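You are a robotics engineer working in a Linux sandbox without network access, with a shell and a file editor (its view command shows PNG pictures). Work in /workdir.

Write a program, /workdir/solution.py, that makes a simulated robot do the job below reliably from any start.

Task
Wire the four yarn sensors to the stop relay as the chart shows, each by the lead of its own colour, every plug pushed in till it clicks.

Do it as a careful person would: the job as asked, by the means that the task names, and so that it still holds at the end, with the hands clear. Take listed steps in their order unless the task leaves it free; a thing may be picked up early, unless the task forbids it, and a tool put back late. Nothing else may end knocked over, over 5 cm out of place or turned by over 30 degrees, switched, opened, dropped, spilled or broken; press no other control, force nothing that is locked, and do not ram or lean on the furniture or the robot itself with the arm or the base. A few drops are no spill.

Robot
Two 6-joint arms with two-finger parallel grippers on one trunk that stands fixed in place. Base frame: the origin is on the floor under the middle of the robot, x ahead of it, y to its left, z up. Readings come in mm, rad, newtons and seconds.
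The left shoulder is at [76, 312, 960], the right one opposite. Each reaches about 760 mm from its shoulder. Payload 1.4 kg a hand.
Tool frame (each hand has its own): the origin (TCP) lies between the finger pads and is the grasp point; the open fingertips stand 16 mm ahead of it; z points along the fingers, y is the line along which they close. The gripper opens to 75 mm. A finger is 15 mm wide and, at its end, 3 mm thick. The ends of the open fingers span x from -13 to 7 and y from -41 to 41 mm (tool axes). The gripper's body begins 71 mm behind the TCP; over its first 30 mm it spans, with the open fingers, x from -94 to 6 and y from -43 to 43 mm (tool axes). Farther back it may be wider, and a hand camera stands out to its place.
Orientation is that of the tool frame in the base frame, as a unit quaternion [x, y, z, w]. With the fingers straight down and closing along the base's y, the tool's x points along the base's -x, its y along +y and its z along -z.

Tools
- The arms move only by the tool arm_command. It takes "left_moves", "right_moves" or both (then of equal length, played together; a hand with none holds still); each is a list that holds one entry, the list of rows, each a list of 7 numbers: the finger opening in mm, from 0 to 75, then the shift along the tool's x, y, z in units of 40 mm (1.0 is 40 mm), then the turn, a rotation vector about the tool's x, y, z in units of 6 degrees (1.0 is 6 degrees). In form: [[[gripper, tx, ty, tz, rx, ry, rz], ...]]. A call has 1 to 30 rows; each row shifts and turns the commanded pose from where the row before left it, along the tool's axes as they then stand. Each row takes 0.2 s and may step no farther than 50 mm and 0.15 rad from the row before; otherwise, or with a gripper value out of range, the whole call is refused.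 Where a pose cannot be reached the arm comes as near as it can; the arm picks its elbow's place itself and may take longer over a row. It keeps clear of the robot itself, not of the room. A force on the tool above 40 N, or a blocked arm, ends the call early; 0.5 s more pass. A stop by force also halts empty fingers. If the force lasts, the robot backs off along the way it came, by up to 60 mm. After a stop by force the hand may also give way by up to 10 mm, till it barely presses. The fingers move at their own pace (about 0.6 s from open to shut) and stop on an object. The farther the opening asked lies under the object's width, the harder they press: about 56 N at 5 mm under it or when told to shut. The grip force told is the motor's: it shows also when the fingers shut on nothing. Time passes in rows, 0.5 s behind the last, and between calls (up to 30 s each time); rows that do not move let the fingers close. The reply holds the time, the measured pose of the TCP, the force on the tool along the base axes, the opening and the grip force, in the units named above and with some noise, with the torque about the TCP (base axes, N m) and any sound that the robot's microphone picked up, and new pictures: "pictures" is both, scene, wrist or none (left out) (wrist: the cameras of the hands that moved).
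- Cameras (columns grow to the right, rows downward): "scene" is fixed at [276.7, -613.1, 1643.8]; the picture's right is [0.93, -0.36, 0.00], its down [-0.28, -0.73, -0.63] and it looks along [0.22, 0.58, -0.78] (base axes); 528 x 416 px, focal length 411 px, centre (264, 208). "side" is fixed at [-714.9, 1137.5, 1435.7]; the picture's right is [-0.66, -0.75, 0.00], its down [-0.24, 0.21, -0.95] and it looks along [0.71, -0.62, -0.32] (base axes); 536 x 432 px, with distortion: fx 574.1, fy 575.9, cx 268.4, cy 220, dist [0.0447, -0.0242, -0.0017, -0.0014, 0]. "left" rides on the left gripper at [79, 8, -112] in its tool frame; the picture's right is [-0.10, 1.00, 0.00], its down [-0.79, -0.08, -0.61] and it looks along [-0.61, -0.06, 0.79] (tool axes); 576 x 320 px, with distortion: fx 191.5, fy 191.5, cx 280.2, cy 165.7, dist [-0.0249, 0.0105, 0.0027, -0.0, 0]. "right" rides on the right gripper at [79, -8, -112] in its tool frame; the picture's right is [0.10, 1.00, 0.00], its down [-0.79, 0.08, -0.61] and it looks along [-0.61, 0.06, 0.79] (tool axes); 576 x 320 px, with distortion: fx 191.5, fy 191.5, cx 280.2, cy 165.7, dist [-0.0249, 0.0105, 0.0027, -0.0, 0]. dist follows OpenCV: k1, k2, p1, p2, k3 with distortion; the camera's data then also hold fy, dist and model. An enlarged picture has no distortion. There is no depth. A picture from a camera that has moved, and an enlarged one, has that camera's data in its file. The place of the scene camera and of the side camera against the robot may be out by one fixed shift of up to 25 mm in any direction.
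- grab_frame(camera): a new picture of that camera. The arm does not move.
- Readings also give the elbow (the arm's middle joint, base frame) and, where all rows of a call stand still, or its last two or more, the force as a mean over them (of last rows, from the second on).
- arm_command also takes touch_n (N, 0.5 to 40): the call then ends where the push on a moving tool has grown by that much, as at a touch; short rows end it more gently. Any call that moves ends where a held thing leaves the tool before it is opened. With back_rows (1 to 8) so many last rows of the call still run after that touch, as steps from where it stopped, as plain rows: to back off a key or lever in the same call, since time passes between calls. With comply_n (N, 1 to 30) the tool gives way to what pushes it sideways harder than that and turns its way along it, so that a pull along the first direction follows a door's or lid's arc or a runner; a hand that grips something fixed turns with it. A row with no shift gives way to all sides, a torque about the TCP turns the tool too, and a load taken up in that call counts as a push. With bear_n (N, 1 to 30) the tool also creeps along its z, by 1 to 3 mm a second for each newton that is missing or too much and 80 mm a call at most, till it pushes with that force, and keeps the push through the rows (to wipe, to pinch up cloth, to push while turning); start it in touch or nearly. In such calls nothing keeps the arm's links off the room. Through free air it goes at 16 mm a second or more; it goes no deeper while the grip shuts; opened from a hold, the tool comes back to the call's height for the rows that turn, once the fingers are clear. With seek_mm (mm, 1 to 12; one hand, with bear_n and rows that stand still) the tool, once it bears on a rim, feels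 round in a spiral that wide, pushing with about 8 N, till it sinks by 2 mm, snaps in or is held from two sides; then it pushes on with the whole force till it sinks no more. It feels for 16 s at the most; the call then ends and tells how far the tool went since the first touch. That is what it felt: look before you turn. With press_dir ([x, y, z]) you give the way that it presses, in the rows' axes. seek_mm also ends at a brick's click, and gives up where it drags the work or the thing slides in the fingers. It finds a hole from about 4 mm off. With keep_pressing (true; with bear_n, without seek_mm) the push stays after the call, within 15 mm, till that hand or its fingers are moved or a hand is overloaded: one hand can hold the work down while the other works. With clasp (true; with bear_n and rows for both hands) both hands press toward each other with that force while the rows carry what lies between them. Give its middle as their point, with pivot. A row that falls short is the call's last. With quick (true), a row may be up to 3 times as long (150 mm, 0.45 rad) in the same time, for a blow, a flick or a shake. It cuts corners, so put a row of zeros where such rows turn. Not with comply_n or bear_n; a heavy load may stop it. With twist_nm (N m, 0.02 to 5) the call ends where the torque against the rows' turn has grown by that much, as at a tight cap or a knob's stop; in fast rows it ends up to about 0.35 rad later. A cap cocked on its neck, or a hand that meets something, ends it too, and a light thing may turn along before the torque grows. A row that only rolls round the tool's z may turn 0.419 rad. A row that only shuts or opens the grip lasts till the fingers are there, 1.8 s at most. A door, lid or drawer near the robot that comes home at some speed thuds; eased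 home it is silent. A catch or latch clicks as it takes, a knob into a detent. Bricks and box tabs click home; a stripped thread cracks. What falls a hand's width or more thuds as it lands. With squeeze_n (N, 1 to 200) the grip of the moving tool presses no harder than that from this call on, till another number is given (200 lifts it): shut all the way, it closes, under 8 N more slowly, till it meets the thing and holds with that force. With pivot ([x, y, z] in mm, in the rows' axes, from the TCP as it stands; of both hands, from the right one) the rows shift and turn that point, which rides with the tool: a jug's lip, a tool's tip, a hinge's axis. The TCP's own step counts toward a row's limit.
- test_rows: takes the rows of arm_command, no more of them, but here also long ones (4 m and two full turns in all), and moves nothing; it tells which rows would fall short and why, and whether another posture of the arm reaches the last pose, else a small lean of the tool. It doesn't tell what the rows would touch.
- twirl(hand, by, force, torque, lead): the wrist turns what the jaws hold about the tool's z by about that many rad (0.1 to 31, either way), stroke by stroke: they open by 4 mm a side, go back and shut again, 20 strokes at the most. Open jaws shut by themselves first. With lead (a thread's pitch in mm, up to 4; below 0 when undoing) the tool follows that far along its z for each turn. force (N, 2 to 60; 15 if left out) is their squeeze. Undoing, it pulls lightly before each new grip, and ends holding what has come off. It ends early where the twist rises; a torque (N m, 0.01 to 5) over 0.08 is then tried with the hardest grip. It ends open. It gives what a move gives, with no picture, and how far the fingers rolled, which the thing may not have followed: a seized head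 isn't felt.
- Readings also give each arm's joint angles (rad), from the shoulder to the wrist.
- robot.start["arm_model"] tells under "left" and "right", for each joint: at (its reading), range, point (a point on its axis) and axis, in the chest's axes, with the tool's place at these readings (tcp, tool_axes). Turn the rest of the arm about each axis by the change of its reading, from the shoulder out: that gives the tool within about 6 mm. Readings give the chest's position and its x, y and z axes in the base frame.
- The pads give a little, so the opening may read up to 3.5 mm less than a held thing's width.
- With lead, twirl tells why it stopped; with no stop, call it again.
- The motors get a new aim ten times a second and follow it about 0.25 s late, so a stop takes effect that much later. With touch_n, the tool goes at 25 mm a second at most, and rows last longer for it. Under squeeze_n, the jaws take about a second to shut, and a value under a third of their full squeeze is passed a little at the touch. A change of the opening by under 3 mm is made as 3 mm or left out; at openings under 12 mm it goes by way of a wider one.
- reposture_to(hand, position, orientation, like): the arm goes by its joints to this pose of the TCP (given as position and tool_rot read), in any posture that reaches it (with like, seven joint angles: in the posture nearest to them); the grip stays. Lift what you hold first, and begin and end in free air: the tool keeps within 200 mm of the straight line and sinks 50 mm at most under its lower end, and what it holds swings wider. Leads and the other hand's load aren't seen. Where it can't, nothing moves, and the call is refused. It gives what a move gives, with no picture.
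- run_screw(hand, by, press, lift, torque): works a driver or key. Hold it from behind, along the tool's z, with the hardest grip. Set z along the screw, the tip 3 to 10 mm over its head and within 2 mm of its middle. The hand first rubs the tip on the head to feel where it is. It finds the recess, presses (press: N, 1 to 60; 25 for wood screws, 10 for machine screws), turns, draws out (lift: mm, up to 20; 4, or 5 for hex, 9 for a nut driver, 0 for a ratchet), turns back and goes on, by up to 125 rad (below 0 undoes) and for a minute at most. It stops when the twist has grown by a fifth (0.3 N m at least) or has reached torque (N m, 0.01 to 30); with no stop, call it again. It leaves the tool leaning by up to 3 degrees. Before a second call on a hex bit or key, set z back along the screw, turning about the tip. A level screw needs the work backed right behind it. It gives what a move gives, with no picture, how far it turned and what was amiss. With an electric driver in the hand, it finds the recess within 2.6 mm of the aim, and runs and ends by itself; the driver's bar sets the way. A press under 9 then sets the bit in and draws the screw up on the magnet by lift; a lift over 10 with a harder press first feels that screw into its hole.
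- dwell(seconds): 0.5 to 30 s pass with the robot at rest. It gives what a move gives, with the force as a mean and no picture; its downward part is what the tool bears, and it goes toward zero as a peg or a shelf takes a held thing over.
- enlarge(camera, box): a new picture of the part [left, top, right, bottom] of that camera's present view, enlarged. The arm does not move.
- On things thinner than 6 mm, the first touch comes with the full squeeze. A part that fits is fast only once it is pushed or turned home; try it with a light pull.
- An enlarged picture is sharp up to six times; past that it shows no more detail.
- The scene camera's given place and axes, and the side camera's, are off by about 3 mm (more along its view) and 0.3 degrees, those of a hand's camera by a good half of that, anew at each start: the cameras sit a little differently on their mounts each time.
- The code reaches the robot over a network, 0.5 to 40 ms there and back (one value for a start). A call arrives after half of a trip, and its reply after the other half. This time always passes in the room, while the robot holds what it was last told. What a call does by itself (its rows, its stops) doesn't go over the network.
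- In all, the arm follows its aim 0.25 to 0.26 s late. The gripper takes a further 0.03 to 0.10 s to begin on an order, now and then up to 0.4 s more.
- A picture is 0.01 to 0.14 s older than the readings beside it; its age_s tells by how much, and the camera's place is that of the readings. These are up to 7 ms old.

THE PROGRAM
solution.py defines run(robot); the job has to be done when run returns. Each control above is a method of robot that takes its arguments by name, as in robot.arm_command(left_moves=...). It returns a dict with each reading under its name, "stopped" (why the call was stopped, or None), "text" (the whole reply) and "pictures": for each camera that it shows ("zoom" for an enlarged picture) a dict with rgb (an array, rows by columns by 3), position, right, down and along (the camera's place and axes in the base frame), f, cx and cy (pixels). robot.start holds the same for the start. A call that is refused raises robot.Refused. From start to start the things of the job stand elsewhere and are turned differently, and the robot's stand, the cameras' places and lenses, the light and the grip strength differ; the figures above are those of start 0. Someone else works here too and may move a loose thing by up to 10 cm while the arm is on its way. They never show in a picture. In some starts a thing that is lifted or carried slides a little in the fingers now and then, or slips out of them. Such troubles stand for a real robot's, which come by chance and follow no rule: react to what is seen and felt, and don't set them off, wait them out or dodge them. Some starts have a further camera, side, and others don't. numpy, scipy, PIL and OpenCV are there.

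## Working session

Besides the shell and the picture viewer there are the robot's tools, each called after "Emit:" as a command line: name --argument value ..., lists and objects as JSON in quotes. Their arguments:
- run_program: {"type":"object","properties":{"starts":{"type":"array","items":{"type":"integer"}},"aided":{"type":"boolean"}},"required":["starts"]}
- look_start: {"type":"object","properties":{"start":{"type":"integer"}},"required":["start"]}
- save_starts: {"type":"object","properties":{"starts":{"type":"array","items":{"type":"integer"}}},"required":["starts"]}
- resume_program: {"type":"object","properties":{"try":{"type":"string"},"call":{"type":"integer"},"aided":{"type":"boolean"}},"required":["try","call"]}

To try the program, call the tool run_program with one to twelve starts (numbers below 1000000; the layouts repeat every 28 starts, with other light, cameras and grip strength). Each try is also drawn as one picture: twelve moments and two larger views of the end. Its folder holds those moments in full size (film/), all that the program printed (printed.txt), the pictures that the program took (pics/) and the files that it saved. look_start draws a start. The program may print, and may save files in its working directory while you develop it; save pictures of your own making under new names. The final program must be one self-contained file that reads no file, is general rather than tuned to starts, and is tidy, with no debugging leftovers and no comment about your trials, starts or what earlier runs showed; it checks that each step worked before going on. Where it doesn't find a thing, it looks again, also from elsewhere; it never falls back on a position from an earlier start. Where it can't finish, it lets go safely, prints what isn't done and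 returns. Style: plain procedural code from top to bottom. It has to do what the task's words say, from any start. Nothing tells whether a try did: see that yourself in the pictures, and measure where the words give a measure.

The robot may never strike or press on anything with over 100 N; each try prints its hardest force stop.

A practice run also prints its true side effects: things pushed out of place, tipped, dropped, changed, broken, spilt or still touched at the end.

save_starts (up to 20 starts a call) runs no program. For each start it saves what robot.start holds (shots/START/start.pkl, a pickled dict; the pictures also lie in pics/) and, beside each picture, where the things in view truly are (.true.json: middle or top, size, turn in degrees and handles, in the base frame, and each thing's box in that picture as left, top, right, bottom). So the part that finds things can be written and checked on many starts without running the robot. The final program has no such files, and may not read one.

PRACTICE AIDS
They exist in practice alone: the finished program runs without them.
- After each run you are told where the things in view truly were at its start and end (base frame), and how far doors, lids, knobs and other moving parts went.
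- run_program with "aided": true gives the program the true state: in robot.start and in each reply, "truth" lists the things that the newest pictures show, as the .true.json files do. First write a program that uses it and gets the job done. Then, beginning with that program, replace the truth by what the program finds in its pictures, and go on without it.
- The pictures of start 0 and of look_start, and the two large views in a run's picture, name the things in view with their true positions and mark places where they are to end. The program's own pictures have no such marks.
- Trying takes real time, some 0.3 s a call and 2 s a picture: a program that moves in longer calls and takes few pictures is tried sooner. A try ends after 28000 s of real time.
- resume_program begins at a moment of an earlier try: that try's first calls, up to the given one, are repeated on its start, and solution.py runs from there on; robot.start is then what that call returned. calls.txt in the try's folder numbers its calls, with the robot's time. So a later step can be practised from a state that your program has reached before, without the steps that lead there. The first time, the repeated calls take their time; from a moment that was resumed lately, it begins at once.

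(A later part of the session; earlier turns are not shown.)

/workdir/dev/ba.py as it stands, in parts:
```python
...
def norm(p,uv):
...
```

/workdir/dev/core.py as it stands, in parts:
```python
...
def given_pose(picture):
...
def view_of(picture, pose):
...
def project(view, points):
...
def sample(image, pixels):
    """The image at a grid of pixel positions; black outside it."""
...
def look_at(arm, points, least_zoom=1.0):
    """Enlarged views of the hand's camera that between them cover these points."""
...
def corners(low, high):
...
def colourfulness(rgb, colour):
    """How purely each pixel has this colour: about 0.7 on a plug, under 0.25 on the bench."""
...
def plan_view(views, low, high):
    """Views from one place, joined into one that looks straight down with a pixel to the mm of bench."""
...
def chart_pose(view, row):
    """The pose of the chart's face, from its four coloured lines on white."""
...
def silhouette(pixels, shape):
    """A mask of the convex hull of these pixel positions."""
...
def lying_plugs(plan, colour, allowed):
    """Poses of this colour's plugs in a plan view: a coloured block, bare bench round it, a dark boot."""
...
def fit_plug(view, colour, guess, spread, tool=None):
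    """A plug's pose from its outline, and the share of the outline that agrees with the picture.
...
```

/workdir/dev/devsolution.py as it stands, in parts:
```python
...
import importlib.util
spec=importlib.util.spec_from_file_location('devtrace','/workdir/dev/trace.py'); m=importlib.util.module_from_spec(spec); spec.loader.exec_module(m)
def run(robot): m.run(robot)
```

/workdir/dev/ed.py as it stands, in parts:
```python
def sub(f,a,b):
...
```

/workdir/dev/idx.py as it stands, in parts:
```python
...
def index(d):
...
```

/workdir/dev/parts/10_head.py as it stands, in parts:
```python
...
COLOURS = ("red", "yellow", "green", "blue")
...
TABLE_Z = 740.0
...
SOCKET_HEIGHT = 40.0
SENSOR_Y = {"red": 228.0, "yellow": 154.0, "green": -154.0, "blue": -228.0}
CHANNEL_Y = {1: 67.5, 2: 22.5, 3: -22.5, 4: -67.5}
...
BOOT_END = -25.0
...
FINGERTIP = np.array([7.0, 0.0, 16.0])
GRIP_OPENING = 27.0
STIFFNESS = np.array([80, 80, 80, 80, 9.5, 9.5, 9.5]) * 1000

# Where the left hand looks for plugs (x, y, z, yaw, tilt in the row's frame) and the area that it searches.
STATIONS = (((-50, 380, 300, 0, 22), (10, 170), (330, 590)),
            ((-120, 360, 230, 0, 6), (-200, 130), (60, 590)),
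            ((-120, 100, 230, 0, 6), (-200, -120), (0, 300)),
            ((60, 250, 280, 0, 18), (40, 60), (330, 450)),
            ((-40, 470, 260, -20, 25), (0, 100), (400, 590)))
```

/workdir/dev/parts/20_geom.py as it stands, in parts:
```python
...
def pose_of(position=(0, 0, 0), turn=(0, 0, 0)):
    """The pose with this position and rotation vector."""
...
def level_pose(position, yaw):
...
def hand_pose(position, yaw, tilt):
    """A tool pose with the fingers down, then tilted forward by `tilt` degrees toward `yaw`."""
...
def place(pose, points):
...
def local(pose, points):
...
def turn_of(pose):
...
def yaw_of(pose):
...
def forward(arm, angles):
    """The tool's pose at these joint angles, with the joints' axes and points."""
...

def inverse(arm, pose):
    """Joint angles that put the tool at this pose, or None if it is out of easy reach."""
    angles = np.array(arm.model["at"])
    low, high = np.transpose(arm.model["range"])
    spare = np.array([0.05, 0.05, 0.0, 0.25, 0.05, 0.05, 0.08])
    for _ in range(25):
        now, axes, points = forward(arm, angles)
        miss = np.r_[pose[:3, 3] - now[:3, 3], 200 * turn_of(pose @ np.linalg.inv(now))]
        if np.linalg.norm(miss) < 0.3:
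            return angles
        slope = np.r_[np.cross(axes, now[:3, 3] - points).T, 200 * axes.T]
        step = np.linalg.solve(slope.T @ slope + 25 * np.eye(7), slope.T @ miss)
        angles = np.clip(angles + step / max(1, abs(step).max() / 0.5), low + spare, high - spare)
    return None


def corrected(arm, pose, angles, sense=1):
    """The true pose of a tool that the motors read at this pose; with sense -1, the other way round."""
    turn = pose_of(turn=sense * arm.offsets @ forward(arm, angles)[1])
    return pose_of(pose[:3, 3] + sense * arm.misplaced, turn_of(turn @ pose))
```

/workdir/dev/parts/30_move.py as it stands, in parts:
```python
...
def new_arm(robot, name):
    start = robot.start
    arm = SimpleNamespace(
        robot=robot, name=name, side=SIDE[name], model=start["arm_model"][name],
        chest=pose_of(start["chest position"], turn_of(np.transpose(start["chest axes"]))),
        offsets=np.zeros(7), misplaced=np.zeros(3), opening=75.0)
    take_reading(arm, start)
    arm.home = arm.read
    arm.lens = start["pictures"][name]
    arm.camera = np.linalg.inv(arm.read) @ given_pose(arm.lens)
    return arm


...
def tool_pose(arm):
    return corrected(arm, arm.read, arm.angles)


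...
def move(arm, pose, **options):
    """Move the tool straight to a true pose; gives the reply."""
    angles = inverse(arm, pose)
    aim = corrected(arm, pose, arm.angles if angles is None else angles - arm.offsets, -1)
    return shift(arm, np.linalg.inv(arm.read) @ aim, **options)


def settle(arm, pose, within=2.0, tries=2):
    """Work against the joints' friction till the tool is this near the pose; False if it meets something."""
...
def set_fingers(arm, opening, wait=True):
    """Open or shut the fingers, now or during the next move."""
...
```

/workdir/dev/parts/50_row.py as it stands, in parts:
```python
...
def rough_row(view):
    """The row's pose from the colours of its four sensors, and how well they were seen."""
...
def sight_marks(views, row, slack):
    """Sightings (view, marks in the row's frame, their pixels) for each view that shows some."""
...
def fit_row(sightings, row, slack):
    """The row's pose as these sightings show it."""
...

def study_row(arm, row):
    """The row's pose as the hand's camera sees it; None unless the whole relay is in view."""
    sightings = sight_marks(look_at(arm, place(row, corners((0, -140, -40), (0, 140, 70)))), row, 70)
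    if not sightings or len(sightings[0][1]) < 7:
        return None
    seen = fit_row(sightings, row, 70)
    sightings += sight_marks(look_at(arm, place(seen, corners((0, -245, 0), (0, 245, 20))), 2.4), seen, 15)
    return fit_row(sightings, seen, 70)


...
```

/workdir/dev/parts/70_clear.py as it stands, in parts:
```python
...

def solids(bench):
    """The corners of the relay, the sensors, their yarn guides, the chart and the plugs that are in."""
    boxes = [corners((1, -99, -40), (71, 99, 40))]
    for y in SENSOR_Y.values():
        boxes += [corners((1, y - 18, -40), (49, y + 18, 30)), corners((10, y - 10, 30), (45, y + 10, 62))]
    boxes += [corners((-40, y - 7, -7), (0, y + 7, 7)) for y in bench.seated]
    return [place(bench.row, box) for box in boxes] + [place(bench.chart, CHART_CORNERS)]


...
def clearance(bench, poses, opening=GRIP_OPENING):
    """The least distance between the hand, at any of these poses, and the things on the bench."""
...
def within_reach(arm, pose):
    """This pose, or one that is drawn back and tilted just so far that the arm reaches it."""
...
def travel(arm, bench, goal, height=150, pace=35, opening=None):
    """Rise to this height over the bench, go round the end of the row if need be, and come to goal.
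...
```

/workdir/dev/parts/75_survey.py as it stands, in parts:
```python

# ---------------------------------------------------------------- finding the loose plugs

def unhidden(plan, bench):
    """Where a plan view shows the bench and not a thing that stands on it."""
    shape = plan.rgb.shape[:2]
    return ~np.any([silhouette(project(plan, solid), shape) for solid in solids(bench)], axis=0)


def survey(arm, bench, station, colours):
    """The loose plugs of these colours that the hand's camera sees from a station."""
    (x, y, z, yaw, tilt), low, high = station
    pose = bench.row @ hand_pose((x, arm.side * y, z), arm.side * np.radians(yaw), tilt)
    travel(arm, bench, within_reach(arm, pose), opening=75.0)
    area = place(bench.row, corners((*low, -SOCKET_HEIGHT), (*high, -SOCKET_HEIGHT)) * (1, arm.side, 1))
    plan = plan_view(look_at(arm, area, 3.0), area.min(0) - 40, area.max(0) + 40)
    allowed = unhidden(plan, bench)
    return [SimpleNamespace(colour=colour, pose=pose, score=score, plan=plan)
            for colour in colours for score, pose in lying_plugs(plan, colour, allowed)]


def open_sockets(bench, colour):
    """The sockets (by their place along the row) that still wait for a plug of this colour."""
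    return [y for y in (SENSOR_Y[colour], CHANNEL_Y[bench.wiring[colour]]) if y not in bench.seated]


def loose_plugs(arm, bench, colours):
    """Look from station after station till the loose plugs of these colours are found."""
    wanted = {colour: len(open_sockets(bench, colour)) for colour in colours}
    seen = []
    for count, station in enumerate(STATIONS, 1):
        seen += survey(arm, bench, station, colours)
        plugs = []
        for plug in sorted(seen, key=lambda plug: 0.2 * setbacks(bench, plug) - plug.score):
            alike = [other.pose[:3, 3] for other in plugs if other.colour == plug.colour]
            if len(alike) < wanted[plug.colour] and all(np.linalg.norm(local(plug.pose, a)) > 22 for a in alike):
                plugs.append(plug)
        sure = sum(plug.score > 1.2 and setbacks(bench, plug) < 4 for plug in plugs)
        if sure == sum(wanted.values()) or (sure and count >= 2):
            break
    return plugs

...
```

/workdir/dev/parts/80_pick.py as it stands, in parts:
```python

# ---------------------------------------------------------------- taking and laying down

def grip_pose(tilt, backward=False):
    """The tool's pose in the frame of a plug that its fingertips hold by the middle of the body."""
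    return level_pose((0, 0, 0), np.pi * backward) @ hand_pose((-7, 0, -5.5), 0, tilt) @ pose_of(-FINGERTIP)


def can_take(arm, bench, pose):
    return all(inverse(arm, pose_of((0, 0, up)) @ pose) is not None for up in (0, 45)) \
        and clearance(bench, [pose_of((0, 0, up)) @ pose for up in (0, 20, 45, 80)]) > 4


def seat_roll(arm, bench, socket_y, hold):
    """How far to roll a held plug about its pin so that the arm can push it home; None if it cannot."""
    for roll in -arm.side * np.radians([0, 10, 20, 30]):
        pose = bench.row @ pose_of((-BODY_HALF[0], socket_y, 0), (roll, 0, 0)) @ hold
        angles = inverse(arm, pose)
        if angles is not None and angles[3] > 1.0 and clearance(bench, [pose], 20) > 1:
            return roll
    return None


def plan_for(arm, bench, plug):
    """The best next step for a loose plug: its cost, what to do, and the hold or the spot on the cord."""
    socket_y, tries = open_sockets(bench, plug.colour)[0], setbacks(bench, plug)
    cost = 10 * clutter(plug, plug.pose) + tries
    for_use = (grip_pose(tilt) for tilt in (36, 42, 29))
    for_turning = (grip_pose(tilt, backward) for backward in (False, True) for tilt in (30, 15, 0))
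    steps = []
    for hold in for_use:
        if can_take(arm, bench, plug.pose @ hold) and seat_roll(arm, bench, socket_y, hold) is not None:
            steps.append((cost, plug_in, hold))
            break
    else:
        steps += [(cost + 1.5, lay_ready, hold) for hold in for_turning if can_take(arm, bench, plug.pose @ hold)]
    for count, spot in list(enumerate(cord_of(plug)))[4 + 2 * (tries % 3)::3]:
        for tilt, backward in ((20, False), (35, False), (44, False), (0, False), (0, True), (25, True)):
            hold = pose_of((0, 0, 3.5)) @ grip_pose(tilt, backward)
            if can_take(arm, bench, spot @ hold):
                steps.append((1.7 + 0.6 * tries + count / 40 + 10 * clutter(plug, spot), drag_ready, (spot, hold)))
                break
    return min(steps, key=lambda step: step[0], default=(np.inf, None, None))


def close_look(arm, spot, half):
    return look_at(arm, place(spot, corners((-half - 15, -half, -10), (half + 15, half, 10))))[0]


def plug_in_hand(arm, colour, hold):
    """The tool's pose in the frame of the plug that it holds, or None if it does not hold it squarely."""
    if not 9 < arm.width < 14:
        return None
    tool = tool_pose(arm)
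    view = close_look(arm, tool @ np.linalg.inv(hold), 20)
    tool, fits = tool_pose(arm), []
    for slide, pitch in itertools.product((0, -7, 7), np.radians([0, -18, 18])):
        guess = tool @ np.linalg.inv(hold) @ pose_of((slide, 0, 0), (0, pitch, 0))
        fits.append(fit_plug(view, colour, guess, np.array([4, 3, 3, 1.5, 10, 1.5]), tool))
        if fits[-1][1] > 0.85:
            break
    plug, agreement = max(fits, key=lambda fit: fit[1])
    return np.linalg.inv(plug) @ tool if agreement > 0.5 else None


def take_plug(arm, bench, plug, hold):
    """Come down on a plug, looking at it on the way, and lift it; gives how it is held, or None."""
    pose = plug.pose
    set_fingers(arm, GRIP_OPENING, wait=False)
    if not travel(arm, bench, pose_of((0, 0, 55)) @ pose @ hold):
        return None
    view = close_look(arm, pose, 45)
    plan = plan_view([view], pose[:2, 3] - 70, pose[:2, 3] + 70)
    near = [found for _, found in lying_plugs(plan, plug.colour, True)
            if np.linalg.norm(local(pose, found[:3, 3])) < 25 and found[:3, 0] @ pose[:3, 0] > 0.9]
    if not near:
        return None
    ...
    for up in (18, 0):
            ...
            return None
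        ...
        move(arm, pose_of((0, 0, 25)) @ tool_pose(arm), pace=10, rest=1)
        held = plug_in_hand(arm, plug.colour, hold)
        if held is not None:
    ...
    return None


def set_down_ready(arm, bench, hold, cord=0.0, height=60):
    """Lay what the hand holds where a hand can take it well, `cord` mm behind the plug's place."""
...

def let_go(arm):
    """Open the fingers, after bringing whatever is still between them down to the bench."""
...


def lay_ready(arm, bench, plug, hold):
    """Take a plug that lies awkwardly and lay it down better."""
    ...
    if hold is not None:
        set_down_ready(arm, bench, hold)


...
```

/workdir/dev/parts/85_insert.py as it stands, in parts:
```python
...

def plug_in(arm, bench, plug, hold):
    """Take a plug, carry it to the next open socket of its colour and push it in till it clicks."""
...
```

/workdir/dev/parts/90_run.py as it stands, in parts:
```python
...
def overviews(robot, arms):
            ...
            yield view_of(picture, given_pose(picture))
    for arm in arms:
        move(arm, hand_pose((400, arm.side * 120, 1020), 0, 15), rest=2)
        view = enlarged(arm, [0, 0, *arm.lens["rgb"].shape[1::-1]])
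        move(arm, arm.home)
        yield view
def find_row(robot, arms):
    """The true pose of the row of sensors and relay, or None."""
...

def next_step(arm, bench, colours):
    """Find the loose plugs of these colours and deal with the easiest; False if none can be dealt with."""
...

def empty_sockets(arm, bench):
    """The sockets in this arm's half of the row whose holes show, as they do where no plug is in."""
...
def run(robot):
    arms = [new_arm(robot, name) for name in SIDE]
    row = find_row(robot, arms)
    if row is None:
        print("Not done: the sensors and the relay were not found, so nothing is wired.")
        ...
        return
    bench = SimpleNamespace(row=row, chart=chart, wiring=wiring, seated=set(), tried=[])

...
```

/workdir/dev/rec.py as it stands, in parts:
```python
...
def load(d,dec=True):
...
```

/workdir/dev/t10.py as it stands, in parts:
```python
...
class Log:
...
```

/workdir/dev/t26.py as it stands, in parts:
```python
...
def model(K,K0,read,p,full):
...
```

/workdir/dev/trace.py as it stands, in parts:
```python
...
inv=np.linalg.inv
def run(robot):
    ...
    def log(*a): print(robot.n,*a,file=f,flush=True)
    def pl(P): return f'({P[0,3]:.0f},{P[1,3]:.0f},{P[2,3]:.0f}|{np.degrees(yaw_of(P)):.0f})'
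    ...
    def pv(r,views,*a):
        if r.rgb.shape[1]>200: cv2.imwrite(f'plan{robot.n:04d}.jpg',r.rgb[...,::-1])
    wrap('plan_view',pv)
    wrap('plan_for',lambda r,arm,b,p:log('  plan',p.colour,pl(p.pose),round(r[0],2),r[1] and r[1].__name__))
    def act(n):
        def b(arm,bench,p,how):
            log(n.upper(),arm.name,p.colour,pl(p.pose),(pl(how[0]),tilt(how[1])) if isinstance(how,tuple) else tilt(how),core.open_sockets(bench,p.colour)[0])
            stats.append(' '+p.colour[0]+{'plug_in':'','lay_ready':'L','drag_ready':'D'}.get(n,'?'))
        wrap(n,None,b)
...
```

```bash
cd /workdir/dev; sed -i "s/t\[''\]/t['centre']/" t25.py; python3 t25.py; python3 t26.py
```

```text
old     (0, 1, 2)           res 0.72 rms [6.1 3.8] x [ -4  -7  -7   4  -5  -6  -7  -8   3  -5  -3 -11] y [-10   0   6  -4  -1   1   3  -3   0   0   2  -2]
old     (0, 1, 3)           res 0.78 rms [5.  3.6] x [-2 -6 -4  2 -3 -6 -6 -7 -1 -4 -1 -9] y [-7  0  8 -3  0  0  4 -4  0  0  2 -2]
old     (0, 1, 2, 3)        res 0.80 rms [5.4 3.3] x [ -3  -7  -4   2  -4  -6  -6  -7   0  -5  -2 -10] y [-8  0  6 -3 -1  1  3 -3  0  0  2 -2]
old     (0, 1, 2, 4)        res 0.73 rms [5.9 3.6] x [ -2  -7  -7   4  -3  -7  -8  -6   3  -3  -3 -10] y [-9  0  5 -5 -1  1  3 -3  1 -1  2 -2]
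old     (0, 1, 2, 3, 4, 5)  res 0.79 rms [4.8 3.2] x [-2 -7 -4  3 -3 -6 -5 -6  1 -5 -2 -8] y [-8  0  5 -3 -1  1  3 -3  1 -1  1 -1]
[-0.1  0.4  0.   0.4  0.4 -0.1 -0.9 -0.   0.   0.2  0.   0.   0.   0.   0.   0.   0. ] [0.5 0.5 0.  0.5 0.5 1.4 2.  3.3 2.9 2.9 0.  0.  0.  0.  0.  0.  0. ]
full    (0, 1, 2)           res 0.97 rms [2.2 3.1] x [-1 -1  1  3 -1 -1 -1 -2  2 -6  2 -2] y [ 0  3  8  2 -2  2  2 -2 -4  4 -1  1]
full    (0, 1, 3)           res 0.93 rms [2.3 3.4] x [-2 -1  2  1 -2  2  0 -2 -2 -6  2 -2] y [ 0  3  9  4 -1  1  2 -2 -4  4  0  0]
full    (0, 1, 2, 3)        res 0.96 rms [2.2 2.9] x [ 0 -1  1  0  0  0  0 -1  1 -6  1 -4] y [ 1  3  7  4 -1  1  2 -2 -3  3 -1  1]
full    (0, 1, 2, 4)        res 0.92 rms [1.4 2.8] x [ 0  0  2  1  0  2  0 -1  2 -3  2 -2] y [ 1  2  8  3 -1  1  2 -2 -2  2  0  0]
full    (0, 1, 2, 3, 4, 5)  res 0.94 rms [1.7 2.6] x [ 0  0  1  1  0  0  0 -1  0 -4  2 -3] y [ 1  3  6  4 -1  1  1 -1 -2  2 -1  1]
[ 0.   1.   0.   0.2  0.1 -0.  -0.8  0.   0.   0.8  0.   0.   0.   0.   0.   0.   0. ] [0.1 0.3 0.  0.4 1.6 1.4 2.1 2.7 2.7 2.9 0.  0.  0.  0.  0.  0.  0. ]
full j0 (0, 1, 2)           res 0.91 rms [2.1 2.9] x [-1 -1  1  2 -1 -1 -2 -2  2 -5  2 -3] y [ 0  3  6  4 -2  2  1 -1 -4  4 -1  1]
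full j0 (0, 1, 3)           res 0.86 rms [2.4 3.2] x [-2 -2  2  2 -1  0  0 -1 -2 -6  2  0] y [ 1  2  8  4 -1  1  2 -2 -3  3 -1  1]
full j0 (0, 1, 2, 3)        res 0.91 rms [2.3 2.8] x [ 0 -1  2  1 -1 -1  0 -1  0 -6  1 -3] y [ 1  2  7  5 -1  1  1 -1 -3  3 -1  1]
full j0 (0, 1, 2, 4)        res 0.89 rms [1.7 2.7] x [ 0  0  3  2  0  2  0  0  2 -3  3 -2] y [ 2  2  6  4  0  0  1 -1 -2  2 -1  1]
full j0 (0, 1, 2, 3, 4, 5)  res 0.91 rms [1.7 2.5] x [ 0 -1  2  1  0  0  0 -1  0 -4  2 -3] y [ 1  3  6  4 -1  1  1 -1 -2  2 -1  1]
[ 0.   1.   0.   0.2  0.1 -0.  -0.8  0.   0.   0.8  0.   0.   0.   0.   0.   0.   0. ] [0.4 0.3 0.  0.3 1.6 1.5 2.1 2.5 2.7 2.9 0.  0.  0.  0.  0.  0.  0. ]
sag     (0, 1, 2)           res 0.95 rms [2.1 3.1] x [-1 -1  1  3 -1 -1  0 -2  2 -5  2 -2] y [ 0  3  7  2 -2  2  2 -2 -4  4 -1  1]
sag     (0, 1, 3)           res 0.90 rms [2.4 3.4] x [-3 -1  2  1 -2  2  0 -2 -2 -6  2 -2] y [ 0  3  9  4 -2  2  2 -2 -4  4  0  0]
sag     (0, 1, 2, 3)        res 0.93 rms [2.2 2.9] x [-1 -1  1  0 -1  0  0 -1  1 -6  1 -4] y [ 1  3  7  4 -1  1  1 -1 -3  3 -1  1]
sag     (0, 1, 2, 4)        res 0.89 rms [1.4 2.9] x [ 0  0  2  1  0  1  0 -1  1 -3  2 -2] y [ 0  3  8  3 -1  1  2 -2 -3  3  0  0]
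sag     (0, 1, 2, 3, 4, 5)  res 0.91 rms [1.7 2.7] x [ 0  0  1  0  0  0  0 -1  0 -4  2 -3] y [ 0  3  6  4 -2  2  1 -1 -3  3 -1  1]
[ 0.   0.6  0.   0.2  0.2 -0.  -0.8  0.   0.   0.8  0.   0.2  0.   0.1 -0.   0.2 -0. ] [0.1 0.6 0.  0.4 1.6 1.4 2.1 2.6 2.7 2.9 0.  0.2 0.  0.1 0.  0.1 0. ]
```

```bash
cd /workdir/dev; python3 - <<'E'
from ed import sub
s=open('parts/20_geom.py').read()
s=s[:s.index('def inverse')]+'''def inverse(arm, pose):
    """The joint readings at which the tool truly has this pose, or None if it is out of easy reach."""
    angles, pose = np.array(arm.model["at"]), pose_of(-arm.misplaced) @ pose
    low, high = np.transpose(arm.model["range"])
    spare = np.array([0.05, 0.05, 0.0, 0.25, 0.05, 0.05, 0.08])
    for _ in range(25):
        now, axes, points = forward(arm, angles + arm.offsets)
        miss = np.r_[pose[:3, 3] - now[:3, 3], 200 * turn_of(pose @ np.linalg.inv(now))]
        if np.linalg.norm(miss) < 0.3:
            return angles
        slope = np.r_[np.cross(axes, now[:3, 3] - points).T, 200 * axes.T]
        step = np.linalg.solve(slope.T @ slope + 25 * np.eye(7), slope.T @ miss)
        angles = np.clip(angles + step / max(1, abs(step).max() / 0.5), low + spare, high - spare)
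    return None


def hidden_error(arm, angles):
    """The motion that takes the tool from where the motors read it to where it truly is."""
    return pose_of(arm.misplaced) @ forward(arm, angles + arm.offsets)[0] @ np.linalg.inv(forward(arm, angles)[0])
'''
open('parts/20_geom.py','w').write(s)
sub('30_move.py','return corrected(arm, arm.read, arm.angles)','return hidden_error(arm, arm.angles) @ arm.read')
sub('30_move.py','aim = corrected(arm, pose, arm.angles if angles is None else angles - arm.offsets, -1)','aim = np.linalg.inv(hidden_error(arm, arm.angles if angles is None else angles)) @ pose')
sub('30_move.py','''    arm.home = arm.read
''','''    arm.home = hand_pose((250, arm.side * 470, 990), 0, 0)
''')
s=open('parts/50_row.py').read()
s=s[:s.index('def study_row')]+'''def study_row(arm, row, known):
    """The row's pose as the hand's camera sees it; None unless most of its marks show."""
    if not known:
        sightings = sight_marks(look_at(arm, place(row, corners((0, -140, -40), (0, 140, 70)))), row, 70)
        if not sightings or len(sightings[0][1]) < 7:
            return None
        row = fit_row(sightings, row, 70)
    sightings = sight_marks(look_at(arm, place(row, corners((0, -245, 0), (0, 245, 20))), 2.4), row, 25)
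    marks = {tuple(mark) for _, marks, _ in sightings for mark in marks}
    return fit_row(sightings, row, 70) if len(marks) >= 7 else None


def reconcile(arms, looks, row):
    """The row's true pose from the looks at it; also sets what each arm's readings are out by."""
    def apply(change):
        for arm, values in zip(arms, change[3:].reshape(len(arms), -1)):
            angles = next((angles for other, angles, _, _ in looks if other is arm), arm.angles)
            arm.offsets = np.radians([0.3, 1.5, 0, 1.2, 2.2, 2.2, 2.5]) * values[:7]
            arm.misplaced = 3.5 * values[7:] + (forward(arm, angles)[0] - forward(arm, angles + arm.offsets)[0])[:3, 3]
        return row @ level_pose((40 * change[0], 40 * change[1], 0), np.radians(1.5) * change[2])

    def misses(change):
        true_row, out = apply(change), [change]
        for arm, angles, read, seen_from in looks:
            miss = np.linalg.inv(hidden_error(arm, angles) @ read) @ true_row @ seen_from
            out += [miss[:3, 3], turn_of(miss) / np.radians(0.2)]
        return np.concatenate(out)

    return apply(least_squares(misses, np.zeros(3 + 10 * len(arms)), loss="soft_l1", f_scale=3, xtol=1e-3).x)


def calibrate(arms, row):
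    """Look at the relay with each hand from several sides; gives the row's true pose, or None."""
    looks = []
    for arm in arms:
        own = []
        for x, y, z, yaw, tilt in ROW_LOOKS:
            move(arm, row @ hand_pose((x, arm.side * y, z), arm.side * np.radians(yaw), tilt), rest=2)
            seen = study_row(arm, row, bool(own))
            if seen is not None:
                own.append((arm, arm.angles, arm.read, np.linalg.inv(seen) @ tool_pose(arm)))
                row = reconcile(arms, looks + own, row)
            if len(own) == 4:
                break
        move(arm, arm.home)
        if not own:
            return None
        looks += own
    return row
'''
open('parts/50_row.py','w').write(s)
sub('10_head.py','''# Where the left hand looks for plugs (x, y, z, yaw, tilt in the row's frame) and the area that it searches.
''','''# From where the left hand looks at the row: x, y, z, yaw and tilt in the row's frame.  The right mirrors it.
ROW_LOOKS = ((-70, 130, 130, -20, 25), (-10, 40, 150, 10, 30), (-100, -30, 50, 0, 38), (-130, 200, 50, 0, 30),
             (-40, 60, 130, 25, 50), (-60, 270, 100, -25, 32))
# From where it looks for plugs, each with two corners of the area that it searches.
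''')
sub('10_head.py','GRIP_OPENING = 27.0','GRIP_OPENING = 24.0')
sub('10_head.py','((60, 250, 280, 0, 18)','((40, 250, 260, 0, 24)')

sub('70_clear.py','''def solids(bench):''','''def solids(bench, plug_radius=7):''')
sub('70_clear.py','''    boxes += [corners((-40, y - 7, -7), (0, y + 7, 7)) for y in bench.seated]''','''    boxes += [corners((-40, y - plug_radius, -plug_radius), (0, y + plug_radius, plug_radius)) for y in bench.seated]''')
open('parts/75_survey.py','w').write('''

# ---------------------------------------------------------------- finding the loose plugs

def survey(arm, bench, station, colours):
    """The loose plugs of these colours that the hand's camera sees from a station; keeps the plan view."""
    (x, y, z, yaw, tilt), low, high = station
    pose = bench.row @ hand_pose((x, arm.side * y, z), arm.side * np.radians(yaw), tilt)
    travel(arm, bench, within_reach(arm, pose), opening=75.0)
    area = place(bench.row, corners((*low, -SOCKET_HEIGHT), (*high, -SOCKET_HEIGHT)) * (1, arm.side, 1))
    plan = plan_view(look_at(arm, area, 3.0), area.min(0) - 40, area.max(0) + 40)
    plan.bare = ~np.any([silhouette(project(plan, solid), plan.rgb.shape[:2]) for solid in solids(bench, 11)], axis=0)
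    bench.plans.append(plan)
    return [SimpleNamespace(colour=colour, pose=pose, score=score)
            for colour in colours for score, pose in lying_plugs(plan, colour, plan.bare)]


def open_sockets(bench, colour):
    """The sockets (by their place along the row) that still wait for a plug of this colour."""
    return [y for y in (SENSOR_Y[colour], CHANNEL_Y[bench.wiring[colour]]) if y not in bench.seated]


def setbacks(bench, plug):
    """How often this plug has been tried where it lies now."""
    return sum(colour == plug.colour and np.linalg.norm(local(plug.pose, spot)) < 20 for colour, spot in bench.tried)


def likeliest(bench, seen):
    """The clearest of these sightings of plugs, one for each plug that can still be loose."""
    plugs = []
    for plug in sorted(seen, key=lambda plug: 0.1 * setbacks(bench, plug) - plug.score):
        apart = [np.linalg.norm(local(plug.pose, other.pose[:3, 3])) for other in plugs if other.colour == plug.colour]
        if len(apart) < len(open_sockets(bench, plug.colour)) and min(apart, default=99) > 18:
            plugs.append(plug)
    return plugs


def lead_at(bench, colour, points):
    """How surely (0 to 1) the latest plan views show this colour lying at a grid of points on the bench."""
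    tints = [colourfulness(sample(plan.rgb, project(plan, points)), colour)
             * sample(np.float32(plan.bare), project(plan, points)) for plan in bench.plans]
    return np.clip(5 * np.max(tints, axis=0) - 1.25, 0, 1)


def clutter(bench, own, spot):
    """How much of other cords lies where the fingers would close at this spot of the lead of colour `own`."""
    x, y = np.meshgrid(np.arange(-18, 15.0), np.arange(-19, 20.0))
    points = place(spot, np.dstack([x, y, 0 * x]))
    return np.max([lead_at(bench, colour, points) * ((colour != own) | (abs(y) > 11)) for colour in COLOURS], 0).mean()


def cord_of(bench, plug):
    """Poses every 5 mm along the cord from a plug's boot, each with its x toward the plug."""
    spot, heading = np.append(place(plug.pose, (BOOT_END, 0, 0))[:2], TABLE_Z + 2), yaw_of(plug.pose)
    bends, ahead = np.radians(np.arange(-24, 25, 3)), np.arange(4, 19.0, 2)[:, None, None]
    poses = []
    while len(poses) < 34:
        ways = -np.transpose([np.cos(heading + bends), np.sin(heading + bends), 0 * bends])
        along = lead_at(bench, plug.colour, spot + ahead * ways).mean(0)
        score = ndimage.gaussian_filter1d(along, 2) - 0.3 * abs(bends)
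        if score.max() < 0.12:
            break
        spot, heading = spot + 5 * ways[score.argmax()], heading + bends[score.argmax()]
        poses.append(level_pose(spot, heading))
    return poses
''')
s=open('parts/80_pick.py').read()
mid=s[s.index('def close_look'):s.index('def take_plug')]
letgo=s[s.index('def let_go'):s.index('def lay_ready')]
seat=s[s.index('def seat_roll'):s.index('def plan_for')]
open('parts/80_pick.py','w').write('''

# ---------------------------------------------------------------- taking and laying down

def grips(tilts, skews=(0,), leans=(0,), ends=(1,)):
    """Ways to take a lying thing, the plainest first; angles are in degrees.

    `hold` is the tool's pose in the frame of a plug that the fingertips hold by the middle of its body.
    `approach` is its pose before they shut: it may be skewed or lean, as shutting turns the plug square.
    """
    ways = []
    for (rank, tilt), skew, lean, end in itertools.product(enumerate(tilts), skews, leans, ends):
        opening = GRIP_OPENING + 0.4 * abs(skew)
        hold = level_pose((0, 0, 0), np.arccos(end)) @ hand_pose((-7, 0, -5.5), 0, tilt) @ pose_of(-FINGERTIP)
        twist = level_pose((0, 0, opening / 2 * np.radians(abs(lean))), np.radians(skew)) \\
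            @ pose_of(turn=(np.radians(lean), 0, 0))
        cost = 0.05 * rank + (skew / 45) ** 2 + abs(lean) / 25 + 0.5 * (1 - end)
        ways.append(SimpleNamespace(hold=hold, approach=twist @ hold, opening=opening, cost=cost))
    return sorted(ways, key=lambda grip: grip.cost)


def can_take(arm, bench, pose, opening=GRIP_OPENING):
    return clearance(bench, [pose_of((0, 0, up)) @ pose for up in (0, 20, 45, 80)], opening) > 4 \\
        and all(inverse(arm, pose_of((0, 0, up)) @ pose) is not None for up in (0, 30))


def first_grip(arm, bench, spot, ways):
    return next((grip for grip in ways if can_take(arm, bench, spot @ grip.approach, grip.opening)), None)


'''+seat+'''def plan_for(arm, bench, plug):
    """The best next step for a loose plug: its cost, what to do, where to take hold and how; or None."""
    socket_y, tries = open_sockets(bench, plug.colour)[0], setbacks(bench, plug)
    skews, leans = (0, 12, -12, 22, -22, 32, -32), (0, 14, -14)
    tilts = [tilt for tilt in (36, 42, 29) if seat_roll(arm, bench, socket_y, grips([tilt])[0].hold) is not None]
    steps, cost = [], 10 * clutter(bench, plug.colour, plug.pose) + tries
    for extra, action, ways in ((0, plug_in, grips(tilts, skews, leans)),
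                                (1.2, lay_ready, grips((20, 10, 0, 36), skews, leans, (1, -1)))):
        grip = first_grip(arm, bench, plug.pose, ways)
        if grip:
            steps.append((cost + extra + grip.cost, action, plug.pose, grip))
            break
    for count, spot in list(enumerate(cord_of(bench, plug)))[4 + 2 * (tries % 3)::3]:
        cost = 1.7 + 0.6 * tries + count / 40 + 10 * clutter(bench, plug.colour, spot)
        if all(cost < step[0] for step in steps):
            grip = first_grip(arm, bench, spot, grips((25, 35, 44, 10, 0), (0, 30, -30), ends=(1, -1)))
            if grip:
                steps.append((cost + grip.cost, drag_ready, spot, grip))
    return min(steps, key=lambda step: step[0], default=None)


'''+mid+'''def take_plug(arm, bench, colour, pose, grip):
    """Come down on a plug, looking at it on the way, and lift it; gives how it is held, or None."""
    set_fingers(arm, grip.opening, wait=False)
    if not travel(arm, bench, within_reach(arm, pose_of((0, 0, 55)) @ pose @ grip.approach)):
        return None
    view = close_look(arm, pose, 45)
    plan = plan_view([view], pose[:2, 3] - 70, pose[:2, 3] + 70)
    near = [(np.linalg.norm(local(pose, found[:3, 3])), found) for _, found in lying_plugs(plan, colour, True)
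            if found[:3, 0] @ pose[:3, 0] > 0.9]
    distance, pose = min(near, key=lambda entry: entry[0], default=(np.inf, None))
    if distance > 25:
        return None
    for up in (18, 0):
        fitted, agreement = fit_plug(view, colour, pose, np.array([10, 10, 3, 3, 3, 8]))
        pose = level_pose(fitted[:3, 3], yaw_of(fitted))
        if agreement < 0.5 or not settle(arm, pose_of((0, 0, up)) @ pose @ grip.approach):
            return None
        view = close_look(arm, pose, 20) if up else None
    set_fingers(arm, 0.0)
    if 9 < arm.width < 17:
        move(arm, pose_of((0, 0, 25)) @ tool_pose(arm), pace=10, rest=1)
        hold = plug_in_hand(arm, colour, grip.hold)
        if hold is not None:
            return hold
        move(arm, pose_of((0, 0, 3)) @ pose @ grip.approach, pace=10)
    set_fingers(arm, grip.opening)
    return None


'''+letgo+'''def set_down_ready(arm, bench, colour, hold, cord=0.0):
    """Lay a plug where a hand can take it well; the hand holds it, or its cord so many mm behind it."""
    held = np.linalg.inv(bench.row) @ tool_pose(arm) @ np.linalg.inv(hold) @ pose_of((cord, 0, 0))

    def drawback(spot):
        way = np.linalg.norm(spot[:2, 3] - held[:2, 3])
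        return abs(way - 60) / 120 + 10 * clutter(bench, None, bench.row @ spot) + (spot[0, 3] < 0)

    spots = [pose_of((x, arm.side * y, 9 - SOCKET_HEIGHT)) for x, y in READY_SPOTS if x - cord > -180]
    for share, spot in itertools.product((0, 0.25, 0.45, 0.65, 1), sorted(spots, key=drawback)):
        pose = bench.row @ spot @ level_pose((-cord, 0, 0), share * yaw_of(held)) @ hold
        if can_take(arm, bench, pose):
            travel(arm, bench, pose, 45 if cord else 60, pace=18)
            break
    let_go(arm)


def lay_ready(arm, bench, colour, pose, grip):
    """Take a plug that lies awkwardly and lay it down better."""
    hold = take_plug(arm, bench, colour, pose, grip)
    if hold is not None:
        set_down_ready(arm, bench, colour, hold)


def drag_ready(arm, bench, colour, spot, grip):
    """Pinch the cord of a plug that cannot be taken where it lies, and draw the plug to a better place."""
    set_fingers(arm, grip.opening, wait=False)
    if not travel(arm, bench, within_reach(arm, pose_of((0, 0, 48)) @ spot @ grip.approach)):
        return
    view = close_look(arm, spot, 30)
    y, x = np.meshgrid(np.arange(-20, 20.1, 0.5), np.arange(-8, 9.0))
    tinted = colourfulness(sample(view.rgb, project(view, place(spot, np.dstack([x, y, 0 * x])))), colour) > 0.33
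    across = ndimage.gaussian_filter1d(tinted.mean(0), 3) * (1 - abs(y[0]) / 60)
    spot = spot @ pose_of((0, y[0, across.argmax()], 0))
    if across.max() < 0.3 or not settle(arm, pose_of((0, 0, 16)) @ spot @ grip.approach):
        return
    move(arm, pose_of((0, 0, -3)) @ spot @ grip.approach, pace=6)
    set_fingers(arm, 0.0)
    set_down_ready(arm, bench, colour, grip.hold, grip.cord)
''')
sub('80_pick.py','''            if grip:
                steps.append((cost + grip.cost, drag''','''            if grip:
                grip.cord = 5 * (count + 1) - BOOT_END
                steps.append((cost + grip.cost, drag''')
sub('10_head.py','''            ((-40, 470, 260, -20, 25), (0, 100), (400, 590)))
''','''            ((-40, 470, 260, -20, 25), (0, 100), (400, 590)))
# Where it lays a plug to take it anew.
READY_SPOTS = [(x, y) for x in (20, 70, 120) for y in (340, 380, 420, 460)] + [(-85, y) for y in (0, 60, 120, 190, 280)]
''')
sub('85_insert.py','''def plug_in(arm, bench, plug, hold):''','''def plug_in(arm, bench, colour, pose, grip):''')
sub('85_insert.py','''open_sockets(bench, plug.colour)[0]
    hold = take_plug(arm, bench, plug, hold)''','''open_sockets(bench, colour)[0]
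    hold = take_plug(arm, bench, colour, pose, grip)''')
sub('85_insert.py','plug_in_hand(arm, plug.colour, hold)','plug_in_hand(arm, colour, hold)')
sub('85_insert.py','set_down_ready(arm, bench, hold)','set_down_ready(arm, bench, colour, hold)')
s=open('parts/90_run.py').read()
a,b=s.index('def next_step'),s.index('def empty_sockets')
s=s[:a]+'''def easiest_step(arm, bench, plugs):
    """The plug to deal with next and the plan for it, or None."""
    steps = []
    for plug in plugs:
        plan = plan_for(arm, bench, plug) if setbacks(bench, plug) < 6 else None
        if plan:
            # A lead that is begun is finished first; else the inner lead goes first, and its inner plug.
            lead = [other for other in plugs if other.colour == plug.colour]
            outward = np.mean([abs(local(bench.row, other.pose[:3, 3])[1]) for other in lead + [plug]])
            steps.append((plan[0] + outward / 100 + 2 * len(open_sockets(bench, plug.colour)), plug, plan))
    return min(steps, key=lambda step: step[0])[1:] if steps else None


def next_step(arm, bench, colours):
    """Look from station after station for loose plugs of these colours and deal with one; False if none can be."""
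    bench.plans, seen = [], []
    for station in STATIONS:
        seen += survey(arm, bench, station, colours)
        plugs = likeliest(bench, seen)
        if len(bench.plans) < 2 and len(plugs) < sum(len(open_sockets(bench, colour)) for colour in colours):
            continue
        step = easiest_step(arm, bench, plugs)
        if step:
            plug, (_, action, spot, grip) = step
            bench.tried.append((plug.colour, plug.pose[:3, 3]))
            action(arm, bench, plug.colour, spot, grip)
            return True
    return False


'''+s[b:]
open('parts/90_run.py','w').write(s)
sub('90_run.py','''    row = find_row(robot, arms)
''','''    for arm in arms:
        move(arm, arm.home, pace=40)
    row = find_row(robot, arms)
''')
sub('90_run.py','tried=[])','tried=[], plans=[])')
T='/workdir/dev/trace.py'
sub(T,"round(r[0],2),r[1] and r[1].__name__))","r and (round(r[0],2),r[1].__name__)))")
sub(T,'''        def b(arm,bench,p,how):
            log(n.upper(),arm.name,p.colour,pl(p.pose),(pl(how[0]),tilt(how[1])) if isinstance(how,tuple) else tilt(how),core.open_sockets(bench,p.colour)[0])
            stats.append(' '+p.colour[0]''','''        def b(arm,bench,c,P,g):
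            log(n.upper(),arm.name[0],c,pl(P),'tilt',tilt(g.hold),'lean,skew',np.degrees(turn_of(g.approach@inv(g.hold)))[::2].round(),getattr(g,'cord',''),core.open_sockets(bench,c)[0])
            stats.append(' '+c[0]''')
sub(T,"cv2.imwrite(f'plan{robot.n:04d}.jpg',r.rgb[...,::-1])","cv2.imwrite(f'plan{robot.n:04d}.jpg',r.rgb[...,::-1].astype(np.uint8))")
E
bash build.sh; cat > t27.py <<'E'
# feasibility of direct grips over all layouts
from t10 import *
import json,time
arms=Log('018*').arms
for a in arms.values(): a.offsets=np.zeros(7); a.misplaced=np.zeros(3)
if not os.path.exists('lay.pkl'):
    out=[]
    for i in range(28):
        st=pickle.load(open(f'/workdir/shots/{i}/start.pkl','rb')); p=st['pictures']['scene']; v=view_of(p,given_pose(p)); row,_=rough_row(v); T={}
        for f in glob.glob(f'/workdir/shots/{i}/pics/*.true.json'):
            for t in json.load(open(f))['things']:
                if 'plug' in t['name']: T[tuple(t['centre'])]=(t['name'].split()[0],(t['yaw']+180)%180-90)
        ch=chart_pose(v,row); out.append((row[1,3],ch,T))
    pickle.dump(out,open('lay.pkl','wb'))
core.clutter=lambda *a:0; core.cord_of=lambda b,p:[p.pose@pose_of((-30-5*k,0,-4.5)) for k in range(30)]
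t0=time.time()
for i,(ry,ch,T) in enumerate(pickle.load(open('lay.pkl','rb'))):
    b=SimpleNamespace(row=level_pose((489,ry,780),0),chart=ch,wiring=dict(red=2,yellow=4,green=1,blue=3),seated=set(),tried=[],plans=[]); s=[]
    for c,(col,yaw) in sorted(T.items(),key=lambda e:e[1][0]):
        r=plan_for(arms['left' if c[1]>0 else 'right'],b,SimpleNamespace(colour=col,pose=level_pose(np.add(c,(0,0,.5)),np.radians(yaw))))
        s.append(col[0]+('XXX' if not r else {'plug_in':'','lay_ready':'L','drag_ready':'D%d'%getattr(r[3],'cord',0)}[r[1].__name__]+'/%.1f'%r[3].cost))
    print(i,round(ry),*s)
print(time.time()-t0)
E
python3 t27.py
```

```text
0 56 bD50/0.1 bD50/0.1 g/0.0 g/0.0 rD50/0.1 rD80/0.1 y/0.0 y/0.0
1 -35 b/0.0 b/0.0 g/0.1 g/0.6 r/0.0 r/0.0 y/0.0 y/0.2
2 -58 b/0.1 b/0.0 g/0.0 g/0.0 r/0.0 r/0.1 y/0.0 y/0.0
3 -24 b/0.0 b/0.0 g/0.0 g/0.1 r/0.0 r/0.0 y/0.0 y/0.0
4 -73 b/0.0 b/0.0 g/0.1 g/0.0 r/0.0 r/0.0 yD50/0.1 yD50/0.5
5 1 b/0.0 b/0.0 g/0.3 g/0.1 r/0.0 r/0.0 y/0.0 y/0.0
6 44 b/0.0 b/0.0 g/0.0 g/0.0 rD50/0.1 rD50/0.1 y/0.0 y/0.2
7 84 b/0.0 b/0.0 g/0.6 g/0.0 r/0.1 r/0.0 y/0.0 y/0.1
8 3 b/0.0 b/0.0 g/0.0 g/0.0 r/0.6 rD50/0.5 y/0.3 yL/1.1
9 -22 b/0.0 b/0.0 g/0.5 g/0.1 r/0.0 r/0.0 y/0.3 yL/1.1
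10 -116 b/0.0 b/0.0 g/0.7 g/0.0 r/0.0 r/0.0 y/0.1 y/0.1
11 28 b/0.0 b/0.0 g/0.1 g/0.0 rD50/0.1 rD50/0.1 y/0.0 y/0.0
12 -4 b/0.1 b/0.0 g/0.6 g/0.1 rD50/0.1 rD65/0.1 y/0.0 y/0.0
13 56 b/0.0 b/0.0 g/1.1 g/0.2 r/0.0 r/0.0 y/0.0 y/0.3
14 1 bD50/0.1 bD50/0.1 g/0.6 g/0.0 r/0.1 r/0.0 yD50/0.1 y/0.1
15 -6 b/0.1 b/0.0 gD50/0.5 gD50/0.1 r/0.0 r/0.0 y/0.0 y/0.0
16 11 b/0.0 b/0.0 gD50/0.1 gD50/0.1 rD50/0.1 rD50/0.1 y/0.0 y/0.6
17 -14 b/0.0 b/0.0 g/0.6 g/0.0 r/0.1 r/0.1 y/0.0 y/0.0
18 -4 b/0.0 b/0.0 g/0.1 gD50/0.1 rD50/0.1 rD50/0.1 y/0.0 y/0.1
19 -50 b/0.0 b/0.0 g/0.0 g/0.1 r/0.3 r/0.1 y/0.1 y/0.3
20 52 b/0.0 b/0.0 g/0.0 g/0.0 rD95/0.1 rD80/0.1 y/0.7 y/0.1
21 54 b/0.0 b/0.1 gD80/0.5 gD80/0.1 r/0.0 r/0.0 y/0.0 y/0.0
22 48 b/0.7 b/0.7 g/0.0 g/0.0 rD50/0.1 rD50/0.1 y/0.0 y/0.0
23 -12 b/0.6 bD50/0.1 g/0.0 g/0.0 r/0.0 r/0.1 y/0.1 y/0.2
24 -52 b/0.0 b/0.1 g/0.0 g/0.0 r/0.0 r/0.0 y/0.0 y/0.0
25 3 b/0.1 b/0.1 g/0.0 g/0.0 rD95/0.1 r/0.6 y/0.0 y/0.0
26 14 b/0.1 b/0.6 g/0.0 g/0.0 r/0.0 r/0.0 y/0.0 y/0.0
27 -43 bD50/0.1 bD50/0.1 gD170/0.1 g/0.5 r/0.1 r/0.1 y/0.0 y/0.0
108.49152565002441
```

Emit:
run_program --starts '[13,0,21]'

```text
start 13: the program ran to its end; ended at 512 s after 481 calls; force stops 0; side effects: none; picture: runs/021_start13/film.png
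truly, at the start (base frame, mm): red lead middle [424.0, 494.0, 742.0]; red plug middle [560.0, 485.0, 746.0], turned -104.0 degrees; red plug middle [549.0, 440.0, 746.0], turned -104.0 degrees; yellow lead middle [405.0, 360.0, 742.0]; yellow plug middle [541.0, 382.0, 746.0], turned -90.0 degrees; yellow plug middle [540.0, 336.0, 746.0], turned -90.0 degrees; green lead middle [481.0, -210.0, 742.0]; green plug middle [620.0, -222.0, 746.0], turned -123.0 degrees; green plug middle [595.0, -260.0, 746.0], turned -123.0 degrees; blue lead middle [425.0, -411.0, 742.0]; blue plug middle [547.0, -350.0, 746.0], turned -73.0 degrees; blue plug middle [560.0, -394.0, 746.0], turned -73.0 degrees
truly, at the end (base frame, mm): red lead middle [367.0, 177.0, 756.0]; red plug middle [474.0, 72.0, 779.0], turned -90.0 degrees; red plug middle [474.0, 278.0, 779.0], turned -89.0 degrees; yellow lead middle [370.0, 95.0, 755.0]; yellow plug middle [474.0, -18.0, 779.0], turned -90.0 degrees; yellow plug middle [474.0, 204.0, 779.0], turned -89.0 degrees; green lead middle [406.0, 8.0, 776.0]; green plug middle [475.0, 117.0, 780.0], turned -90.0 degrees; green plug middle [474.0, -104.0, 780.0], turned -91.0 degrees; blue lead middle [366.0, -73.0, 760.0]; blue plug middle [474.0, -178.0, 779.0], turned -90.0 degrees; blue plug middle [474.0, 28.0, 779.0], turned -91.0 degrees
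Wired, all plugs clicked: red to 2, yellow to 4, green to 1, blue to 3
 ymmm+20 ym+17 rm+17 r+22 g+20 gmmm+14 b+17 bm+17 860s

start 0: the program ran to its end; ended at 548 s after 462 calls; force stops 0; side effects: none; picture: runs/021_start0/film.png
truly, at the start (base frame, mm): red lead middle [652.0, 377.0, 742.0]; red plug middle [750.0, 473.0, 746.0], turned -56.0 degrees; red plug middle [776.0, 435.0, 746.0], turned -56.0 degrees; yellow lead middle [406.0, 359.0, 742.0]; yellow plug middle [534.0, 409.0, 746.0], turned -79.0 degrees; yellow plug middle [543.0, 364.0, 746.0], turned -79.0 degrees; green lead middle [467.0, -349.0, 742.0]; green plug middle [567.0, -255.0, 746.0], turned -56.0 degrees; green plug middle [592.0, -294.0, 746.0], turned -56.0 degrees; blue lead middle [620.0, -269.0, 744.0]; blue plug middle [750.0, -232.0, 746.0], turned -84.0 degrees; blue plug middle [755.0, -278.0, 746.0], turned -84.0 degrees
truly, at the end (base frame, mm): red lead middle [474.0, 182.0, 805.0]; red plug middle [474.0, 278.0, 780.0], turned -90.0 degrees; red plug middle [474.0, 72.0, 779.0], turned 90.0 degrees; yellow lead middle [369.0, 95.0, 756.0]; yellow plug middle [474.0, -17.0, 779.0], turned -90.0 degrees; yellow plug middle [474.0, 204.0, 779.0], turned -89.0 degrees; green lead middle [378.0, 8.0, 758.0]; green plug middle [474.0, -104.0, 779.0], turned -91.0 degrees; green plug middle [474.0, 117.0, 779.0], turned -89.0 degrees; blue lead middle [401.0, -40.0, 760.0]; blue plug middle [474.0, 28.0, 779.0], turned -91.0 degrees; blue plug middle [474.0, -178.0, 779.0], turned -91.0 degrees
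Wired, all plugs clicked: red to 2, yellow to 4, green to 1, blue to 3
 y+20 ym+17 rD r+20 rD r+20 g!-26+17 g+17 b+17 bm+20 932s

start 21: the program crashed; ended at 680 s after 650 calls; force stops 0; side effects: sm green lead a is still touched; picture: runs/021_start21/film.png
truly, at the start (base frame, mm): red lead middle [439.0, 389.0, 742.0]; red plug middle [572.0, 417.0, 746.0], turned -87.0 degrees; red plug middle [574.0, 370.0, 746.0], turned -84.0 degrees; yellow lead middle [515.0, 360.0, 743.0]; yellow plug middle [634.0, 408.0, 746.0], turned -85.0 degrees; yellow plug middle [659.0, 367.0, 746.0], turned -80.0 degrees; green lead middle [660.0, -160.0, 742.0]; green plug middle [784.0, -220.0, 746.0], turned -126.0 degrees; green plug middle [757.0, -257.0, 746.0], turned -126.0 degrees; blue lead middle [552.0, -474.0, 742.0]; blue plug middle [647.0, -375.0, 746.0], turned -53.0 degrees; blue plug middle [674.0, -412.0, 746.0], turned -53.0 degrees
truly, at the end (base frame, mm): red lead middle [367.0, 176.0, 758.0]; red plug middle [475.0, 72.0, 780.0], turned -90.0 degrees; red plug middle [474.0, 278.0, 779.0], turned -89.0 degrees; yellow lead middle [372.0, 96.0, 755.0]; yellow plug middle [474.0, -17.0, 779.0], turned -91.0 degrees; yellow plug middle [474.0, 204.0, 780.0], turned -89.0 degrees; green lead middle [511.0, -209.0, 751.0]; green plug middle [402.0, -143.0, 793.0], turned 6.0 degrees; green plug middle [739.0, -275.0, 746.0], turned 89.0 degrees; blue lead middle [368.0, -76.0, 756.0]; blue plug middle [474.0, -178.0, 780.0], turned -91.0 degrees; blue plug middle [474.0, 28.0, 779.0], turned -90.0 degrees; wiring chart middle [721.0, 86.0, 873.0], turned -78.0 degrees
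 y!-24m!-24!-24 ymmm!-24+22 y y+20 r+20 rmm!-26m+22 gt bmmm+14 bm+17 gt gD g 1158s
Traceback (most recent call last):
  File "solution.py", line 5, in run
    def run(robot): m.run(robot)
                    ~~~~~^^^^^^^
  File "/workdir/dev/trace.py", line 56, in run
    try: core.run(robot)
         ~~~~~~~~^^^^^^^
  File "/workdir/dev/core.py", line 1106, in run
    if not colours or not next_step(arm, bench, colours):
                          ~~~~~~~~~^^^^^^^^^^^^^^^^^^^^^
  File "/workdir/dev/core.py", line 1071, in next_step
    action(arm, bench, plug.colour, spot, grip)
    ~~~~~~^^^^^^^^^^^^^^^^^^^^^^^^^^^^^^^^^^^^^
  File "/workdir/dev/trace.py", line 14, in w
    r=fn(*a,**k)
  File "/workdir/dev/core.py", line 996, in plug_in
    if bring_to_socket(arm, bench, socket_y, pose_of((0, 0, up), (roll, 0, 0)), hold) and push_home(arm, hold):
       ~~~~~~~~~~~~~~~^^^^^^^^^^^^^^^^^^^^^^^^^^^^^^^^^^^^^^^^^^^^^^^^^^^^^^^^^^^^^^^
  File "/workdir/dev/trace.py", line 14, in w
    r=fn(*a,**k)
  File "/workdir/dev/core.py", line 953, in bring_to_socket
    if move(arm, pose, pace=max(gap / 3, 4))["stopped"] or arm.width < 9:
       ~~~~^^^^^^^^^^^^^^^^^^^^^^^^^^^^^^^^^
  File "/workdir/dev/core.py", line 183, in move
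    return shift(arm, np.linalg.inv(arm.read) @ aim, **options)
  File "/workdir/dev/trace.py", line 14, in w
    r=fn(*a,**k)
  File "/workdir/dev/core.py", line 174, in shift
    reply = arm.robot.arm_command(**{arm.name + "_moves": [rows]}, **options)
  File "/workdir/dev/rec.py", line 14, in call
    if s.n>int(open('/workdir/dev/cap.txt').read()): raise RuntimeError('call cap')
                                                     ^^^^^^^^^^^^^^^^^^^^^^^^^^^^^^
RuntimeError: call cap
```

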